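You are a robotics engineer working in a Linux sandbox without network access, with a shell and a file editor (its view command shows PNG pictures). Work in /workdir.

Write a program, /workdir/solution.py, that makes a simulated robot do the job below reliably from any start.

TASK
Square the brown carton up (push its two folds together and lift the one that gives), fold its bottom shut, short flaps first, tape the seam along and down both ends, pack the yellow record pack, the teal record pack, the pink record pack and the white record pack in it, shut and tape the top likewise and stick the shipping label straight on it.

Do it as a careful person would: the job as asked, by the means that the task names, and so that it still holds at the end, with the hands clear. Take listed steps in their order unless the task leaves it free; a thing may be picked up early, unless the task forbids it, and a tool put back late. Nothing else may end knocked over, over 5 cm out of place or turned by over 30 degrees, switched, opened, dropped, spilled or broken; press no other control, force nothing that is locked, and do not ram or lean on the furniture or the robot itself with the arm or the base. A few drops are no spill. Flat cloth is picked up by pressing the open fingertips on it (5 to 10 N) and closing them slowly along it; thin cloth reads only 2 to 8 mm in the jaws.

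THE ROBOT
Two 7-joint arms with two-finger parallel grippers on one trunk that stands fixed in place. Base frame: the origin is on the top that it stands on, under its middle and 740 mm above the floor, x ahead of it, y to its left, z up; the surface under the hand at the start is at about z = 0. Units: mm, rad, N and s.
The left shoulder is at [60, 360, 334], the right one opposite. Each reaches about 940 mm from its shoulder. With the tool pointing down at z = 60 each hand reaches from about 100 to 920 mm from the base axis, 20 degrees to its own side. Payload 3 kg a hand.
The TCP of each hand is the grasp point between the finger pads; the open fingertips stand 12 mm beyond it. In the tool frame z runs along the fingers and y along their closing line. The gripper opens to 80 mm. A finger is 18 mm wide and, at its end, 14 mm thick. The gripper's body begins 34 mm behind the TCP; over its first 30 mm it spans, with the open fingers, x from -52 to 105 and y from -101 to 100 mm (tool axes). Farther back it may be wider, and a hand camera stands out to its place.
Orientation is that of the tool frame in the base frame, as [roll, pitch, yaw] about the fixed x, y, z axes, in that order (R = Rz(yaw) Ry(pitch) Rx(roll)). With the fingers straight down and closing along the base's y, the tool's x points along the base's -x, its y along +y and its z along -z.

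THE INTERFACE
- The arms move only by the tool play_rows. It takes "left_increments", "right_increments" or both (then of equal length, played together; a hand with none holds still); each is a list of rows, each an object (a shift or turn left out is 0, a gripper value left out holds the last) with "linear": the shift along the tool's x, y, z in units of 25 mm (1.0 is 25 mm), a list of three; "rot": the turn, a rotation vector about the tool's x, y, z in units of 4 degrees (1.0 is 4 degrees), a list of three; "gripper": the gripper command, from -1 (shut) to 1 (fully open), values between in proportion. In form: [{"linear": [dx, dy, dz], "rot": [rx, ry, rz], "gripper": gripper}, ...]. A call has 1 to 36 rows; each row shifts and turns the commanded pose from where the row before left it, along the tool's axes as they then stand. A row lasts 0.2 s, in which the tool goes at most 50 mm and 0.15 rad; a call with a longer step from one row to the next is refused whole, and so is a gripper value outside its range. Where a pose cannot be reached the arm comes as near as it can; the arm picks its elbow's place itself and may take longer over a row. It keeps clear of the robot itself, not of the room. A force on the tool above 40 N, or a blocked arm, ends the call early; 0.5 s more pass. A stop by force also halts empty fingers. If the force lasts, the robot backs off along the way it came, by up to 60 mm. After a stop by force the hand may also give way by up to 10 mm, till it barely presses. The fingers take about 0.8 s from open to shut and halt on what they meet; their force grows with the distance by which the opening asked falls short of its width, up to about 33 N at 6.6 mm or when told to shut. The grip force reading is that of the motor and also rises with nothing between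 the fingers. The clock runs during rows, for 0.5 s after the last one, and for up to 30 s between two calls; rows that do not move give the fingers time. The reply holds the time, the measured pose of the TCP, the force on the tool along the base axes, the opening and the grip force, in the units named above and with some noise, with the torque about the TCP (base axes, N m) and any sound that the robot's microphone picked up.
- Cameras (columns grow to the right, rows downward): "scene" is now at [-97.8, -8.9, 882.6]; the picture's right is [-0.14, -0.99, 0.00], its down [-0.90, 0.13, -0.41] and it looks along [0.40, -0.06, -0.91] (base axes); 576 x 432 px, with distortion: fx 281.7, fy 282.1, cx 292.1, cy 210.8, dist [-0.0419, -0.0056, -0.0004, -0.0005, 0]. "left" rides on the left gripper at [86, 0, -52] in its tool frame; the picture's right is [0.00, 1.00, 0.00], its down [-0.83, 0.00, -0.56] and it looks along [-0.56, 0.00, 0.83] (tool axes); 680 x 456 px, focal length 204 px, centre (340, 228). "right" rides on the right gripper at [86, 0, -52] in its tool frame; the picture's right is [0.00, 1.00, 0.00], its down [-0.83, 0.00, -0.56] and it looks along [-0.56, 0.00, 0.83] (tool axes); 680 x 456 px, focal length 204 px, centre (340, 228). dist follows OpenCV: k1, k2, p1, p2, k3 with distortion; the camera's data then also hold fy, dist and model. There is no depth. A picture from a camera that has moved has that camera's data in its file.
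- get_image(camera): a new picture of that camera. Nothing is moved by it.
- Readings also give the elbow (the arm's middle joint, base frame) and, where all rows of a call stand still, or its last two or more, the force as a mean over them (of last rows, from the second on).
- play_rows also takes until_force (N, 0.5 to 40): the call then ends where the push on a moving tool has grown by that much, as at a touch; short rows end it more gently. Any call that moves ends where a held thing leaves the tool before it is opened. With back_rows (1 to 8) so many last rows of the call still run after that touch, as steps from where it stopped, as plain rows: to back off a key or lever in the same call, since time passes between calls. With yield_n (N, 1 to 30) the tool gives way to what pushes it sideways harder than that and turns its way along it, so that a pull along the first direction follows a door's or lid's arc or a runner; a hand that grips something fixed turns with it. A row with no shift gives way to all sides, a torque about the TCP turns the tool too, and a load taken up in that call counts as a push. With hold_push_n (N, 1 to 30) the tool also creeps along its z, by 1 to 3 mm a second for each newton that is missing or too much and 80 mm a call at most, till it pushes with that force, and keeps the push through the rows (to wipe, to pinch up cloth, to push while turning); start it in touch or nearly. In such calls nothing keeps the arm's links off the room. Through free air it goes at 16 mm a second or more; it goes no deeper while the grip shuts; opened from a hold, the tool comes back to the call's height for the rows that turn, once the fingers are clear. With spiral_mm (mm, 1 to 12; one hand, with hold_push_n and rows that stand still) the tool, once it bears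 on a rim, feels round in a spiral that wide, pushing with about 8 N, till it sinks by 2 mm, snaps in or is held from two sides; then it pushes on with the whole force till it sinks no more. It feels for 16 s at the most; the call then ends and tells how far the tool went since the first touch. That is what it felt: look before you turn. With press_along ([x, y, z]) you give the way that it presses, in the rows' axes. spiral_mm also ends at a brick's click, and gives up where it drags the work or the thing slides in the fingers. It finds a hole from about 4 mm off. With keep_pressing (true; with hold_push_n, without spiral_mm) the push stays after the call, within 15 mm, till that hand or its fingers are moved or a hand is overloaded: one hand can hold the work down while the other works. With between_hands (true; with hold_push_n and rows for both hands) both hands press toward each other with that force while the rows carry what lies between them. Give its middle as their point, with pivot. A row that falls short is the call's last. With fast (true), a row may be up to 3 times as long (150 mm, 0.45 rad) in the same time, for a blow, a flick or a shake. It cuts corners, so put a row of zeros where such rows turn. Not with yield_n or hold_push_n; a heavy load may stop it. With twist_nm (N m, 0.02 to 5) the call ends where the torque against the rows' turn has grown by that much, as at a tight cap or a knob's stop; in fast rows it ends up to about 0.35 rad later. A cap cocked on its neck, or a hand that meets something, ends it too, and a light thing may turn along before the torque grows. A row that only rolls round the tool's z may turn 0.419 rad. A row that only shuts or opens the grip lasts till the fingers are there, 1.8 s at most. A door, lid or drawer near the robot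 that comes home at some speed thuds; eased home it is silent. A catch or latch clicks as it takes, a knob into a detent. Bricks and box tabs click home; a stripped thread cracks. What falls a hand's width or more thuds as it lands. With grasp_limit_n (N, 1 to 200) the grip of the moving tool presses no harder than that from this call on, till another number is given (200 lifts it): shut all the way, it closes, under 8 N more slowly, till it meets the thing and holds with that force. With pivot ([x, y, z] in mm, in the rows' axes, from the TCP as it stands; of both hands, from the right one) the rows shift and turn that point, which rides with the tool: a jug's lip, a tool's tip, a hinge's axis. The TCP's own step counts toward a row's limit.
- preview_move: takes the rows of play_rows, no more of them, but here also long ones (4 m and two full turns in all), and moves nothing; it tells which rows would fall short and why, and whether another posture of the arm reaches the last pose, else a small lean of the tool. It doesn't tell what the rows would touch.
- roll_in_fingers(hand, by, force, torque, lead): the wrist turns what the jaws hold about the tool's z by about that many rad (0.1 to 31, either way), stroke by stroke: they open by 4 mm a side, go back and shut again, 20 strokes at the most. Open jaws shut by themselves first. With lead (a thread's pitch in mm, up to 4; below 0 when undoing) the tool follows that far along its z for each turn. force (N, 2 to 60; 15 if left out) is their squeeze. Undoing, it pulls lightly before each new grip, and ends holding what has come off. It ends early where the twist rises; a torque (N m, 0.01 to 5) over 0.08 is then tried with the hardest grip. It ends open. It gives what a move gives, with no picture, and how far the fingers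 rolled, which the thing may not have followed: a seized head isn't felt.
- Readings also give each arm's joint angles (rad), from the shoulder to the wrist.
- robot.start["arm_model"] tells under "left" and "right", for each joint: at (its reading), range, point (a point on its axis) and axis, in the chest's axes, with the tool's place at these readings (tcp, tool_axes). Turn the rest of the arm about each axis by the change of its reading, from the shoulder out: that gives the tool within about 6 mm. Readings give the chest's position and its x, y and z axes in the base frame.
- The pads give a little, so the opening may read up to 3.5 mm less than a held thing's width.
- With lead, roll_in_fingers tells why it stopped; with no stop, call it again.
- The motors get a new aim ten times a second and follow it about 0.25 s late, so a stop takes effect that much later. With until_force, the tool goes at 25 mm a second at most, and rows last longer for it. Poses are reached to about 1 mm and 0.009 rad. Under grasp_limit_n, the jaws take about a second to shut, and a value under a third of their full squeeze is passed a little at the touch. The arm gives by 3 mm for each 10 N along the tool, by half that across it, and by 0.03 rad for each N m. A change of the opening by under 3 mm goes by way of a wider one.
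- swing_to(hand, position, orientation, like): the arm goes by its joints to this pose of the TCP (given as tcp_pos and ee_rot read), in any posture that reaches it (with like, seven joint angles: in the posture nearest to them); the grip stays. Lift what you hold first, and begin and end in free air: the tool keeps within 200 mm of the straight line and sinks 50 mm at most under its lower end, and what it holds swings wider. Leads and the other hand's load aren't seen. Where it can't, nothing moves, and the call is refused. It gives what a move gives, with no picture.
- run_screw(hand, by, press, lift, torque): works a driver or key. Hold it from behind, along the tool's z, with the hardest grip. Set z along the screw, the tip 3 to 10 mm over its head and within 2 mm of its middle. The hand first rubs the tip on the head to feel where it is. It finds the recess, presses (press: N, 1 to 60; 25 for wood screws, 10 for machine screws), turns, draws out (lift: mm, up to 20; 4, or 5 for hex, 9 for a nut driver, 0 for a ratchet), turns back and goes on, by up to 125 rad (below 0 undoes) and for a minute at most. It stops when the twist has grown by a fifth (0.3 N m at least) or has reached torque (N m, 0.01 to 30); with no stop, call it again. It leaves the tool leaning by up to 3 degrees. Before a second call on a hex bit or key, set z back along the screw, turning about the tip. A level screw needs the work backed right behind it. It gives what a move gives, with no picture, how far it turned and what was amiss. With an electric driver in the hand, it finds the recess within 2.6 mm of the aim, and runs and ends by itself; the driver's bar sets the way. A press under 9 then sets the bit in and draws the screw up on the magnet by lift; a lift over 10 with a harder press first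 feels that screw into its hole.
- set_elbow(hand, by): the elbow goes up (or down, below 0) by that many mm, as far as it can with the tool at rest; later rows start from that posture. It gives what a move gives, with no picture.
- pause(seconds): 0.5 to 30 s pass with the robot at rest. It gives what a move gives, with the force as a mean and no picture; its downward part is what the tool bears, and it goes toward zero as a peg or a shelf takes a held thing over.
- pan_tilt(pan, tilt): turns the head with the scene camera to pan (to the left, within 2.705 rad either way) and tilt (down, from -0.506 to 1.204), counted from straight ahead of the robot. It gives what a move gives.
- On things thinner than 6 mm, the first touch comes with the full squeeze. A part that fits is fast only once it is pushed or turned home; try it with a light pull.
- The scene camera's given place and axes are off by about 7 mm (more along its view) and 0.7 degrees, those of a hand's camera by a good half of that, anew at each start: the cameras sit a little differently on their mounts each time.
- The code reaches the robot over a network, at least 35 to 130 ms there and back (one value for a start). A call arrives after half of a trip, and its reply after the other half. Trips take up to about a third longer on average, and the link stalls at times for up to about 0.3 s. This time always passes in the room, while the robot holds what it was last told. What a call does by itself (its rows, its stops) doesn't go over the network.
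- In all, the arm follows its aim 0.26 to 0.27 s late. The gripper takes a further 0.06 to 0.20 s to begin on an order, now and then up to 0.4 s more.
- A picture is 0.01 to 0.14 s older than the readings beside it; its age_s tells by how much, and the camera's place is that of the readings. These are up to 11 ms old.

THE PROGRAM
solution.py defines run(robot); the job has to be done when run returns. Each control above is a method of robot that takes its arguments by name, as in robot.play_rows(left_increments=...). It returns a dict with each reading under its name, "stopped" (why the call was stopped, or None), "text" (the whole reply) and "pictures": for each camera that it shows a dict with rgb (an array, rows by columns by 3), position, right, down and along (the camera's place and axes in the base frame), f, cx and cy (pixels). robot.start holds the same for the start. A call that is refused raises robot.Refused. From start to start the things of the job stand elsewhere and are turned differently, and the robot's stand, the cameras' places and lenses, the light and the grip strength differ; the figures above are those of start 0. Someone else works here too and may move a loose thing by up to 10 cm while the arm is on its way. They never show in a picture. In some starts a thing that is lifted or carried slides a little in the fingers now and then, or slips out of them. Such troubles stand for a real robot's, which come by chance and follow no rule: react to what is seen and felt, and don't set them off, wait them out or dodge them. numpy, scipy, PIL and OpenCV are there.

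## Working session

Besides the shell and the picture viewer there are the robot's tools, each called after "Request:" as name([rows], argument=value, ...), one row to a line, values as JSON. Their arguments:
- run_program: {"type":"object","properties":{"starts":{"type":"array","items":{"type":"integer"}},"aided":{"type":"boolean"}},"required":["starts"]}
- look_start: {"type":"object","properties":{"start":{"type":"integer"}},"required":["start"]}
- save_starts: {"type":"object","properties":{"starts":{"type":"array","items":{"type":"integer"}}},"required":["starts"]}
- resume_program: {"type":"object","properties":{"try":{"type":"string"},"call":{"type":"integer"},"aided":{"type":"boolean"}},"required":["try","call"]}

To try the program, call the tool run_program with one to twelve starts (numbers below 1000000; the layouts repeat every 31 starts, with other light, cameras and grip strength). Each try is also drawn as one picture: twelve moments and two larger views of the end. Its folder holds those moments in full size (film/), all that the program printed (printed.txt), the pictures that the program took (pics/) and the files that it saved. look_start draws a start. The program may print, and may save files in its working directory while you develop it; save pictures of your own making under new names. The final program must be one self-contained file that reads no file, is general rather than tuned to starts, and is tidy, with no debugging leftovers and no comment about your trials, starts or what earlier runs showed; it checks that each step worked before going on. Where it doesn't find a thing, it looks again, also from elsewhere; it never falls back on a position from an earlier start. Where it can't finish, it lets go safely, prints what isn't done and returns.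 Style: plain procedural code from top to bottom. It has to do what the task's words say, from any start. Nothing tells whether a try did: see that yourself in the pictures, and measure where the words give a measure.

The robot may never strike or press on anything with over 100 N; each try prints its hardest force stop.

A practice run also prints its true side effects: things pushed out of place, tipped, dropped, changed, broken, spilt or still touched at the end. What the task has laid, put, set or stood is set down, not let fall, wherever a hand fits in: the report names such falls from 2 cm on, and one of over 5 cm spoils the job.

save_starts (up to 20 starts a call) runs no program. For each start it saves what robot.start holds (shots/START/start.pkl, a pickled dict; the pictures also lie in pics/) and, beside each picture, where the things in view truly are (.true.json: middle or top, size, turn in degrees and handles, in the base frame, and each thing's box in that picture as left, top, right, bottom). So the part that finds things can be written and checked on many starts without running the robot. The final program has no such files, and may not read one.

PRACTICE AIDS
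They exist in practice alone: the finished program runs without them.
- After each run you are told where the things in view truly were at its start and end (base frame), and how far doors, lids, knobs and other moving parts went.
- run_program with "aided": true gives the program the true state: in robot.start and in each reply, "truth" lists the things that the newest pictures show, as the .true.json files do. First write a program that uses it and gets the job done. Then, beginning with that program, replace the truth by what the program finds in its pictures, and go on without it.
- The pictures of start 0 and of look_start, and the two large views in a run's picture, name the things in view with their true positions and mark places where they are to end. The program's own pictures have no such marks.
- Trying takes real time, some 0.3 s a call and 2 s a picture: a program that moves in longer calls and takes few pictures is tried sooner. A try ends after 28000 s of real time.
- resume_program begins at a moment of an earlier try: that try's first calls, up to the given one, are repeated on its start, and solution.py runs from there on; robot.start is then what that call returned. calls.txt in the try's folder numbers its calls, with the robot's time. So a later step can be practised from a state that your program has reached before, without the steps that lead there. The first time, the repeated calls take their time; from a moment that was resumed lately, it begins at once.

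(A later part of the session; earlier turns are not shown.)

```bash
cd /workdir; wc -l src/*; ls dev
```

```text
  284 src/a_base.py
  296 src/b_arm.py
  411 src/c_see.py
   13 src/c_truth.py
  850 src/d_job.py
   74 src/z_dev.py
 1928 total
all.sh
b.sh
e1.py
ed.py
ev.py
fake.py
gun.py
kin.py
last.sh
lib1.py
lib2.py
mk.sh
model.py
mont.py
off.py
off2.py
old
opt1.py
opt2.py
opt3.py
opt4.py
opt5.py
opt6.py
opt7.py
r25.py
rec.py
res.sh
rp.py
s1.py
s2.py
s3.py
s4.py
s5.py
s6.py
s7.py
show.py
sv.py
t1.py
t2.py
t3.py
t4.py
t5.py
t6.py
tables.json
vis.py
why.py
world.py
```

```bash
cd /workdir; cat src/a_base.py src/b_arm.py
```

```text
"""Squares the carton up, tapes its bottom, packs the four record packs, tapes its top and labels it.

Lengths are in mm and angles in degrees, but joint angles in rad.  A pose is a pair (position, axes),
and a way is a list of poses.
"""
import re
from contextlib import suppress
from functools import lru_cache

import cv2
import numpy as np
from scipy.linalg import block_diag
from scipy.spatial.transform import Rotation

L, R, SCENE = 'left', 'right', 'scene'
X, Y, Z = np.eye(3)
PACKS = ('yellow', 'teal', 'pink', 'white')

STATE = {}   # the robot, its newest readings and what has been measured
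AIM = {}     # hand -> its commanded pose
LOAD = {}    # hand -> balls (x, y, z, radius in the tool frame) round what it carries
PLACES = {}  # name -> the pose in which a loose thing was last seen or left
THINGS = {}  # name -> box round a thing that the arms have to keep clear of
HEARD = []   # sounds that the microphone has picked up


class Trouble(Exception):
    """A step did not work."""


class Unseen(Trouble):
    """A thing does not show in the pictures."""


class Slipped(Trouble):
    """What a hand held has left it."""


# ---------------------------------------------------------------- geometry

def vec(*numbers):
    return np.array(numbers, float)


def unit(v):
    return v / np.linalg.norm(v, axis=-1, keepdims=True)


def length(v):
    return np.linalg.norm(v, axis=-1)


def sin(angle):
    return np.sin(np.radians(angle))


def cos(angle):
    return np.cos(np.radians(angle))


def rot(axis, angle):
    return Rotation.from_rotvec(np.multiply.outer(np.radians(angle), axis)).as_matrix()


def azimuth(v):
    return np.degrees(np.arctan2(v[1], v[0]))


def wrapped(angle, period=360):
    return (angle + period / 2) % period - period / 2


def frame(z, x):
    """Axes with this z, and with x as near to the given one as it can be."""
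    z = unit(z)
    x = unit(x - z * (x @ z))
    return np.column_stack([x, np.cross(z, x), z])


def leaning(out, lean, camera):
    """Tool axes with the fingers down, the wrist leant toward out and the hand camera on the given side."""
    return frame(-Z * cos(lean) - out * sin(lean), camera)


def touching(point, normal, axes, opening=0):
    """The pose in which the fingertips, centred on the point, just touch the plane through it."""
    depth = 9 * abs(normal @ axes[:, 0]) + (opening / 2 + 14) * abs(normal @ axes[:, 1])
    return point - 12 * axes[:, 2] + depth * normal, axes


def viewing(eye, target, up):
    """The pose that puts the hand camera at eye, looking at the target."""
    view = frame(target - eye, up)
    axes = view @ rot(Y, 34.3)
    return eye - axes @ vec(86, 0, -52), axes


def box(centre, size, axes=np.eye(3)):
    return dict(centre=vec(*centre), half=vec(*size) / 2, axes=axes)


def gap(centres, radii, block):
    """Distances from balls to a box."""
    d = np.abs((centres - block['centre']) @ block['axes']) - block['half']
    return length(np.maximum(d, 0)) + np.minimum(d.max(-1), 0) - radii


def apart(centres, radii, centres2, radii2):
    """The least distance between two sets of balls."""
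    return (length(centres[..., :, None, :] - centres2[..., None, :, :]) - radii[:, None] - radii2).min((-1, -2))


def between(a, b, count):
    """So many poses, evenly spaced after a and ending with b."""
    turn = Rotation.from_matrix(a[1].T @ b[1]).as_rotvec()
    shares = np.arange(1, count + 1)[:, None] / count
    return list(zip(a[0] + shares * (b[0] - a[0]), a[1] @ Rotation.from_rotvec(shares * turn).as_matrix()))


def steps(a, b, stride, turn):
    """How many steps of at most stride mm and turn rad lead from pose a to pose b."""
    need = max(length(b[0] - a[0]) / stride, Rotation.from_matrix(a[1].T @ b[1]).magnitude() / turn)
    return max(1, int(np.ceil(need - 1e-6)))


def in_step(ways, stride=24, turn=0.11):
    """The hands' ways cut into short steps that they take together."""
    fine = {hand: way[:1] for hand, way in ways.items()}
    for poses in list(zip(*ways.values()))[1:]:
        count = max(steps(fine[hand][-1], pose, stride, turn) for hand, pose in zip(ways, poses))
        for hand, pose in zip(ways, poses):
            fine[hand] += between(fine[hand][-1], pose, count)
    return fine


def both(poses):
    """A way for each hand, from a list of {hand: pose}."""
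    return {hand: [pose[hand] for pose in poses] for hand in (L, R)}


def script(moves):
    """One way for each hand from a row of moves; a hand that a move leaves out holds still."""
    ways = {L: [], R: []}
    for move in moves:
        count = len(next(iter(move.values())))
        for hand in ways:
            ways[hand] += move.get(hand, ways[hand][-1:] * count)
    return ways


# ---------------------------------------------------------------- readings and straight moves

def other(hand):
    return L if hand == R else R


def measured(hand):
    now = STATE['readings']
    return vec(*now[hand + '_tcp_pos']), Rotation.from_euler('xyz', now[hand + '_ee_rot']).as_matrix()


def force(hand):
    now = STATE['readings']
    return vec(*now.get(hand + '_mean force', now[hand + '_ft_force']))


def width(hand):
    return STATE['readings'][hand + '_width']


def joints(hand):
    return vec(*STATE['readings'][hand + '_joint angles'])


def command(name, **arguments):
    """Calls a control that moves the robot, and tells why it was stopped ('' if it was not)."""
    reply = STATE['readings'] = getattr(STATE['robot'], name)(**arguments)
    HEARD.extend(re.findall(r'\w+', reply.get('heard') or ''))
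    stopped = reply['stopped'] or ''
    if stopped:
        AIM.update({hand: measured(hand) for hand in (L, R)})
    if 'left the tool' in stopped:
        STATE.pop('held', None)
        LOAD.clear()
        raise Slipped('it slipped out of the fingers')
    return stopped


def rows(way, opening):
    result = []
    for (p, axes), (p2, axes2) in zip(way, way[1:]):
        turn = np.degrees(Rotation.from_matrix(axes.T @ axes2).as_rotvec())
        result.append({'linear': ((p2 - p) @ axes / 25).tolist(), 'rot': (turn / 4).tolist()})
        if opening is not None:
            result[-1]['gripper'] = opening / 40 - 1
    return result


def play(ways, grips=None, stride=45, turn=0.14, rest=0, retries=0, **options):
    """Moves the hands together along their ways, and then holds still for rest rows.

    After a stop by force it creeps on past that place, so many times.
    """
    ways = in_step({hand: [AIM[hand]] + way + way[-1:] * rest for hand, way in ways.items()}, stride, turn)
    count = len(next(iter(ways.values())))
    for first in range(0, count - 1, 36):
        before = dict(AIM)
        part = {hand: way[first:first + 37] for hand, way in ways.items()}
        increments = {hand + '_increments': rows(way, (grips or {}).get(hand)) for hand, way in part.items()}
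        stopped = command('play_rows', **increments, **options)
        if stopped and retries:
            row = re.search(r'row (\d+)', stopped)
            onward = min(first + (int(row[1]) - 1 if row else 36), count - 1)
            remaining = {hand: ways.get(hand, [before[hand]] * count)[onward:] for hand in (L, R)}
            play({hand: way[:3] for hand, way in remaining.items()}, grips, 1.5, turn, 0, retries - 1)
            return play({hand: way[3:] or way[-1:] for hand, way in remaining.items()},
                        grips, stride, turn, rest, retries - 1)
        if stopped:
            raise Trouble(stopped)
        for hand, way in part.items():
            AIM[hand] = (measured(hand)[0], way[-1][1]) if 'hold_push_n' in options else way[-1]
        for hand, way in part.items():
            if any(key.startswith(hand + ' hand out of reach') for key in STATE['readings']):
                AIM[hand] = measured(hand)
                if steps(AIM[hand], way[-1], 12, 0.08) > 1:
                    raise Trouble('a pose is out of reach')


def go(hand, *poses, grip=None, **options):
    play({hand: list(poses) or [AIM[hand]]}, {hand: grip}, **options)


def moved(pose, shift):
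    return pose[0] + shift, pose[1]


def shift(hand, by, **options):
    go(hand, moved(AIM[hand], by), **options)


def feel(shifts, newtons, stride=1.5):
    """Shifts the hands slowly until they meet something, and tells whether they did."""
    start = dict(AIM)
    ways = in_step({hand: [start[hand], moved(start[hand], by)] for hand, by in shifts.items()}, stride)
    stopped = command('play_rows', until_force=newtons,
                      **{hand + '_increments': rows(way, None) for hand, way in ways.items()})
    for hand, by in shifts.items():
        if not stopped:
            AIM[hand] = ways[hand][-1]
        elif "row's line" in stopped:
            AIM[hand] = moved(start[hand], unit(by) * ((measured(hand)[0] - start[hand][0]) @ unit(by)))
    return bool(stopped)


def bear_down(hand, newtons, weight=0):
    """Raises or lowers the hand till it presses down with that force, and tells by how much it did."""
    start = AIM[hand][0]
    for _ in range(6):
        excess = force(hand)[2] + weight - newtons
        if abs(excess) < 1.5:
            return AIM[hand][0] - start
        shift(hand, Z * np.clip(excess / 2.5, -2.5, 2.5), stride=1.3, rest=3, retries=1)
    raise Trouble('the carton is not where the hand should press on it')


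def slide(hand, pose, newtons, stride):
    """Slides the fingertips, pressed down with that force, to the pose's place on what they touch."""
    for _ in range(4):
        height = AIM[hand][0][2] + (AIM[hand][1] - pose[1])[2] @ vec(9 * np.sign(-pose[1][2, 0]), 0, 12)
        try:
            return go(hand, (vec(*pose[0][:2], height), pose[1]), stride=stride, turn=0.05, rest=2,
                      hold_push_n=newtons, press_along=unit(-(AIM[hand][1] + pose[1])[2]).tolist())
        except Trouble:
            continue
    raise Trouble('the fingertips do not slide on')


def settle(*hands):
    """Takes out what is left between the commanded poses and the measured ones."""
    ways = {hand: [AIM[hand]] for hand in hands}
    AIM.update({hand: measured(hand) for hand in hands})
    play(ways)


# ---------------------------------------------------------------- the arms: postures and swings

LOWEST = vec(-2.862, -1.728, -2.862, 0.105, -2.862, -0.576, -3.648)
HIGHEST = vec(2.862, 1.728, 2.862, 3.037, 2.862, 3.124, 2.077)
EASY = vec(0, 0, 0, 2.3, 0, 1.2, -0.8)
ASIDE = {L: vec(-2.1, 0.25, 0.7, 1.9, -0.2, 1.1, -0.6), R: vec(0.15, -0.3, -1.6, 2.1, -0.3, 1.1, -0.6)}
SHOULDER = {L: vec(60, 360, 334), R: vec(60, -360, 334)}
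SIGN = {L: -1, R: 1}
UPPER_ARM, FOREARM, WRIST = vec(82.5, 0, 316), vec(-82.5, 0, 384), vec(-88, 0, 207)
FIXED = [box((0, 0, 450), (50, 50, 900)), box((0, 0, 25), (110, 110, 50)), box((0, 0, 75), (190, 46, 30)),
         box((300, -150, -20), (900, 1600, 40))]  # the head's post, its foot, its bracket and the table


def ball_rows(*strings):
    """Balls (link, x, y, z, radius) from strings of them (link, first centre, last centre, radius, count)."""
    return np.array([(link, *centre, radius) for link, first, last, radius, count in strings
                     for centre in np.linspace(first, last, count)])


BODY = ball_rows(
    (6, (0, 47, 3), (0, 56, -30), 9, 3), (6, (0, -47, 3), (0, -56, -30), 9, 3),
    (6, (0, -82, -54), (0, 82, -54), 21, 7), (6, (0, -80, -90), (0, 80, -90), 22, 5), (6, (0, 0, -85), 0, 32, 1),
    (6, (-36, 0, -65), 0, 21, 1), (6, (93, 0, -66), 0, 20, 1), (6, (60, 0, -87), 0, 8, 1),
    (6, (-45, 45, -138), 0, 24, 1), (6, (0, 0, -135), (0, 0, -255), 46, 4),
    (4, (0, -5, 0), (0, 75, 0), 50, 3), (4, (0, 85, -50), (0, 60, -160), 32, 3),
    (4, (0, 0, -200), (0, 0, -310), 56, 3), (3, (0, -55, 0), (0, 55, 0), 58, 3),
    (2, (0, 0, 250), (0, 0, 90), 58, 3), (0, (0, -65, 0), (0, 65, 0), 60, 3), (0, (0, 0, -100), (0, 0, -300), 62, 4))
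AT_PALM, AT_WRIST, AT_FOREARM, AT_UPPER_ARM, AT_SHOULDER, AT_BASE = 6, 27, 30, 39, 42, 45  # where parts begin in BODY


def about_z(angle):
    c, s, o = np.cos(angle), np.sin(angle), np.zeros_like(angle)
    return np.stack([c, -s, o, s, c, o, o, o, o + 1], -1).reshape(np.shape(angle) + (3, 3))


def about_y(angle):
    c, s, o = np.cos(angle), np.sin(angle), np.zeros_like(angle)
    return np.stack([c, o, s, o, o + 1, o, -s, o, c], -1).reshape(np.shape(angle) + (3, 3))


def links(hand, q):
    """Origins and axes of the seven links in the postures q; the last link is the tool."""
    axes = [np.eye(3)]
    for k in range(7):
        axes.append(axes[-1] @ (about_y(q[..., k]) if k % 2 else about_z(SIGN[hand] * q[..., k])))
    elbow = SHOULDER[hand] + axes[3] @ UPPER_ARM
    wrist = elbow + axes[4] @ FOREARM
    shoulder = np.broadcast_to(SHOULDER[hand], elbow.shape)
    origins = [shoulder, shoulder, shoulder, elbow, wrist, wrist, wrist + axes[6] @ WRIST]
    return np.stack(origins, -2), np.stack(axes[1:], -3)


def tool(hand, q):
    origins, axes = links(hand, q)
    return origins[..., 6, :], axes[..., 6, :, :]


def balls(hand, q, body=BODY):
    origins, axes = links(hand, q)
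    k = body[:, 0].astype(int)
    return origins[..., k, :] + (axes[..., k, :, :] @ body[:, 1:4, None])[..., 0], body[:, 4]


def postures(hand, pose):
    """Postures, all somewhat different, that put the tool in this pose."""
    q7 = np.linspace(LOWEST[6], HIGHEST[6], 230)
    flange = pose[1] @ about_z(-SIGN[hand] * q7)
    back = np.einsum('nji,nj->ni', flange, SHOULDER[hand] - pose[0] + flange @ WRIST)
    a, b = length(UPPER_ARM), length(FOREARM)
    found = []
    with np.errstate(invalid='ignore'):
        q4 = np.arccos((length(back) ** 2 - a * a - b * b) / (2 * a * b)) + np.arccos(UPPER_ARM @ FOREARM / (a * b))
        folded = -FOREARM - about_y(-q4) @ UPPER_ARM
        for wrist_side in (1, -1):
            q6 = wrist_side * np.arccos(folded[:, 2] / length(back[:, ::2])) - np.arctan2(back[:, 0], back[:, 2])
            q6 = wrapped(q6 - 1.3, 2 * np.pi) + 1.3
            turned = np.einsum('nij,nj->ni', about_y(q6), back)
            q5 = wrapped(np.arctan2(0, folded[:, 0]) - np.arctan2(turned[:, 1], turned[:, 0]), 2 * np.pi)
            upper = flange @ about_y(-q6) @ about_z(-q5) @ about_y(-q4)
            for side in (1, -1):
                q1 = np.arctan2(side * upper[:, 1, 2], side * upper[:, 0, 2])
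                q2 = side * np.arccos(np.clip(upper[:, 2, 2], -1, 1))
                q3 = np.arctan2(side * upper[:, 2, 1], -side * upper[:, 2, 0])
                found.append(np.stack([SIGN[hand] * q1, q2, SIGN[hand] * q3, q4, SIGN[hand] * q5, q6, q7], 1))
    found = np.vstack(found)
    kept = np.empty((0, 7))
    for q in found[((found > LOWEST + 0.02) & (found < HIGHEST - 0.02)).all(1)]:
        if (np.abs(kept - q).max(1) > 0.12).all():
            kept = np.vstack([kept, q])
    return kept


def trace(hand, starts, way):
    """The postures (step, start, joint) through which the arm follows the way, moving its joints the least."""
    result = [np.atleast_2d(starts)]
    for p, wanted in in_step({hand: way}, 25, 0.12)[hand][1:]:
        q = result[-1]
        for _ in range(3):
            origins, axes = links(hand, q)
            spins = np.where(np.arange(7)[:, None] % 2, axes[..., 1], SIGN[hand] * axes[..., 2])
            jacobian = np.concatenate([np.cross(spins, origins[:, 6:] - origins) / 1000, spins], -1)
            error = np.hstack([(p - origins[:, 6]) / 1000, np.cross(axes[:, 6], wanted, axis=-2).sum(-1) / 2])
            normal = jacobian.swapaxes(1, 2) @ jacobian + 1e-5 * np.eye(6)
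            q = q + (jacobian @ np.linalg.solve(normal, error[..., None]))[..., 0]
        result.append(q)
    return np.array(result)


def room():
    return FIXED + list(THINGS.values())


def strain(hand, traced, work=(), alone=False):
    """For each start of a trace, how near it comes to joint limits and to things (1 is about touching).

    The hand and wrist may enter the boxes in work.  If alone, the other arm counts only with its base.
    """
    slack = np.minimum(traced - LOWEST, HIGHEST - traced).min((0, 2)).clip(-1)
    slack[np.abs(np.diff(traced, axis=0, prepend=traced[:1])).max((0, 2)) > 0.5] = -1
    c, r = balls(hand, traced)
    c2, r2 = balls(other(hand), joints(other(hand)), BODY[AT_BASE if alone else AT_PALM:])

    def nearest(first, last, blocks):
        return [gap(c[..., first:last, :], r[first:last], block).min((0, 2)) for block in blocks]

    def from_mate(first, last):
        return [apart(c[..., first:last, :], r[first:last], c2, r2).min(0)]

    palm = np.min(nearest(AT_PALM, AT_WRIST, room()) + from_mate(AT_PALM, AT_WRIST), 0)
    arm = np.min(nearest(AT_WRIST, AT_BASE, room()) + from_mate(AT_WRIST, AT_BASE)
                 + nearest(AT_FOREARM + 3, AT_BASE, work), 0)
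    own = apart(c[..., :AT_FOREARM, :], r[:AT_FOREARM], c[..., AT_UPPER_ARM:, :], r[AT_UPPER_ARM:]).min(0)
    inward = (SIGN[hand] * (links(hand, traced)[0][..., 3, 1] - SHOULDER[hand][1])).max(0)
    stretch = 0.55 - traced[..., 3].min(0).clip(0)
    return (np.exp(-palm / 3) + np.exp(-slack / 0.04) + np.exp(-arm / 12) + np.exp(-own / 12) + np.exp(stretch / 0.08)
            + ((inward - 60).clip(0) / 400) ** 2 + 0.03 * length(traced[0] - EASY))


def ranked(hand, way, work=(), alone=False):
    """(strain, posture) for the postures in which the way can be begun, the best one first."""
    starts = postures(hand, way[0])
    if not len(starts):
        return [(np.inf, None)]
    costs = strain(hand, trace(hand, starts, way), work, alone) + 0.02 * length(starts - joints(hand))
    costs += 0.2 * (np.abs(starts[:, 1]) < 0.15)  # with the upper arm upright, a swing leaves its turn to chance
    return [(costs[k], starts[k]) for k in np.argsort(costs)]


def clearance(hand, q, blocks):
    """How much room the arm and its load have in the postures q."""
    load = np.insert(LOAD.get(hand, np.empty((0, 4))), 0, 6, axis=1)
    c, r = balls(hand, q, np.vstack([load, BODY]))
    near, far, end = (len(load) + k for k in (AT_FOREARM, AT_UPPER_ARM, AT_SHOULDER))
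    gaps = [gap(c[..., :end, :], r[:end], block).min(-1) for block in blocks]
    gaps.append(apart(c[..., :end, :], r[:end], *balls(other(hand), joints(other(hand)))) - 30)
    gaps.append(apart(c[..., :near, :], r[:near], c[..., far:, :], r[far:]) - 15)
    return np.min(gaps + [100 * q[..., 3] - 40], 0)


def route(hand, goal, blocks, seed):
    """Postures from the present one to the goal, with free straight moves of the joints between them."""
    start = joints(hand)
    ends = clearance(hand, np.array([start, goal]), blocks) - 3
    random = np.random.default_rng(seed)

    def reach(a, b):
        q = np.linspace(a, b, int(np.abs(b - a).max() / 0.07) + 2)
        need = np.minimum(ends[0] + 25 * length(q - start), ends[1] + 25 * length(q - goal)).clip(max=35)
        for k in range(0, len(q), 12):
            tight = clearance(hand, q[k:k + 12], blocks) < need[k:k + 12]
            if tight.any():
                return q[:k + np.argmax(tight)], False
        return q, True

    def shortened(path):
        short = [start]
        while len(path) > 1:
            path = path[next(k for k in range(len(path) - 1, 0, -1) if k == 1 or reach(path[0], path[k])[1]):]
            short.append(path[0])
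        return short

    def grow(tree, q):
        branch = min(tree, key=lambda path: np.sum((path[-1] - q) ** 2))
        free, arrived = reach(branch[-1], q)
        tree += [branch + [k] for k in (free if arrived else free[:-2])[:0:-8][::-1]]
        return arrived

    if reach(start, goal)[1]:
        return [start, goal]
    trees, found = [[[start]], [[goal]]], []
    for k in range(500):
        scatter = random.normal(0, min(0.3 + k / 60, 1.1), 7)
        grow(trees[k % 2], np.clip(start + (goal - start) * random.uniform() + scatter, LOWEST + 0.2, HIGHEST - 0.2))
        if grow(trees[1 - k % 2], trees[k % 2][-1][-1]):
            found.append(shortened(trees[0][-1] + trees[1][-1][-2::-1]))
            trees = [[[start]], [[goal]]]
        if found and k + 10 * len(found) > 50:
            break
    if not found:
        raise Trouble('there is no free way for the %s arm' % hand)
    path = min(found, key=lambda path: length(np.diff(path, axis=0)).sum())
    for share in (1, 0.5, 0.3):
        for k in range(1, len(path) - 1):
            for joint in np.eye(7):
                q = path[k] + share * joint * ((path[k - 1] + path[k + 1]) / 2 - path[k])
                if reach(q, path[k - 1])[1] and reach(q, path[k + 1])[1]:
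                    path[k] = q
    return shortened(path)


def legs(hand, a, b):
    """The move from posture a to b, cut into swings in which the tool keeps near to a straight line."""
    p = tool(hand, np.linspace(a, b, 20))[0]
    if length(p - np.linspace(p[0], p[-1], 20)).max() < 160 and p[:, 2].min() > min(p[0, 2], p[-1, 2]) - 35:
        return [b]
    return legs(hand, a, (a + b) / 2) + legs(hand, (a + b) / 2, b)


def swing(hand, q, blocks, halvings=2):
    """Swings the arm into a posture and tells whether it got there.  A refused swing is halved, or done by rows."""
    pose = tool(hand, q)
    try:
        stopped = command('swing_to', hand=hand, position=pose[0].tolist(), like=q.tolist(),
                          orientation=Rotation.from_matrix(pose[1]).as_euler('xyz').tolist())
    except STATE['robot'].Refused:
        way = list(zip(*tool(hand, np.linspace(joints(hand), q, 6))))
        traced = trace(hand, joints(hand), way)[:, 0]
        free = clearance(hand, traced, blocks)
        within = np.all((traced > LOWEST + 0.02) & (traced < HIGHEST - 0.02))
        if not (within and np.abs(traced[-1] - q).max() < 0.25 and free.min() > min(25, free[0] - 5, free[-1] - 5)):
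            halves = (joints(hand) + q) / 2, q
            return halvings > 0 and all(swing(hand, half, blocks, halvings - 1) for half in halves)
        go(hand, *way[1:], stride=30, turn=0.1)
    else:
        if stopped:
            raise Trouble(stopped)
        AIM[hand] = pose if steps(pose, measured(hand), 6, 0.04) == 1 else measured(hand)
    return np.abs(joints(hand) - q).max() < 0.3


def travel(hand, goal, work=()):
    """Takes the arm to a posture, round everything that is in the way."""
    blocks = room() + list(work)
    if np.abs(joints(hand) - goal).max() < 0.02:
        return
    for seed in range(3):
        path = route(hand, goal, blocks, seed)
        if all(swing(hand, q, blocks) for a, b in zip(path, path[1:]) for q in legs(hand, a, b)):
            return
    raise Trouble('the %s arm does not get into its posture' % hand)


def take_best(options, work):
    """Travels to the best of the options (strain, {hand: posture}, result) that can be reached; gives its result."""
    failed = []
    for cost, goals, result in sorted(options, key=lambda option: option[0]):
        if cost > 4 or len(failed) > 2:
            break
        if any(np.abs(goals[hand] - q).max() < 0.6 for hand, q in failed):
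            continue
        try:
            for hand in sorted(goals, key=lambda hand: clearance(hand, goals[hand], []) < 10):
                travel(hand, goals[hand], work)
            return result
        except Slipped:
            raise
        except Trouble:
            failed.append((hand, goals[hand]))
    raise Trouble('no posture of the arms reaches there')


def hop(hand, *ways, work=(), alone=False):
    """Takes the arm to the beginning of the way that it can follow best, and tells which one that is."""
    return take_best([(cost, {hand: q}, k) for k, way in enumerate(ways)
                      for cost, q in ranked(hand, way, work, alone)], work)


def hop_both(ways, work=()):
    """Takes both arms to the beginnings of their ways, in postures in which they keep clear of each other."""
    ways = in_step(ways)
    starts, costs, bodies = {}, {}, {}
    for hand in (L, R):
        good = ranked(hand, ways[hand], work, alone=True)
        if good[0][1] is None:
            raise Trouble('the %s arm does not reach there' % hand)
        good = good[:max(4, sum(cost < good[0][0] + 0.3 for cost, _ in good))]
        costs[hand], starts[hand] = zip(*good[::len(good) // 20 + 1])
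        bodies[hand] = balls(hand, trace(hand, np.array(starts[hand]), ways[hand])[::2], BODY[AT_PALM:AT_SHOULDER])
    options = []
    for a, left in enumerate(starts[L]):
        gaps = apart(bodies[L][0][:, a, None], bodies[L][1], *bodies[R]).min(0)
        options += [(costs[L][a] + costs[R][b] + np.exp(-gaps[b] / 10), {L: left, R: right}, None)
                    for b, right in enumerate(starts[R])]
    take_best(options, work)
```

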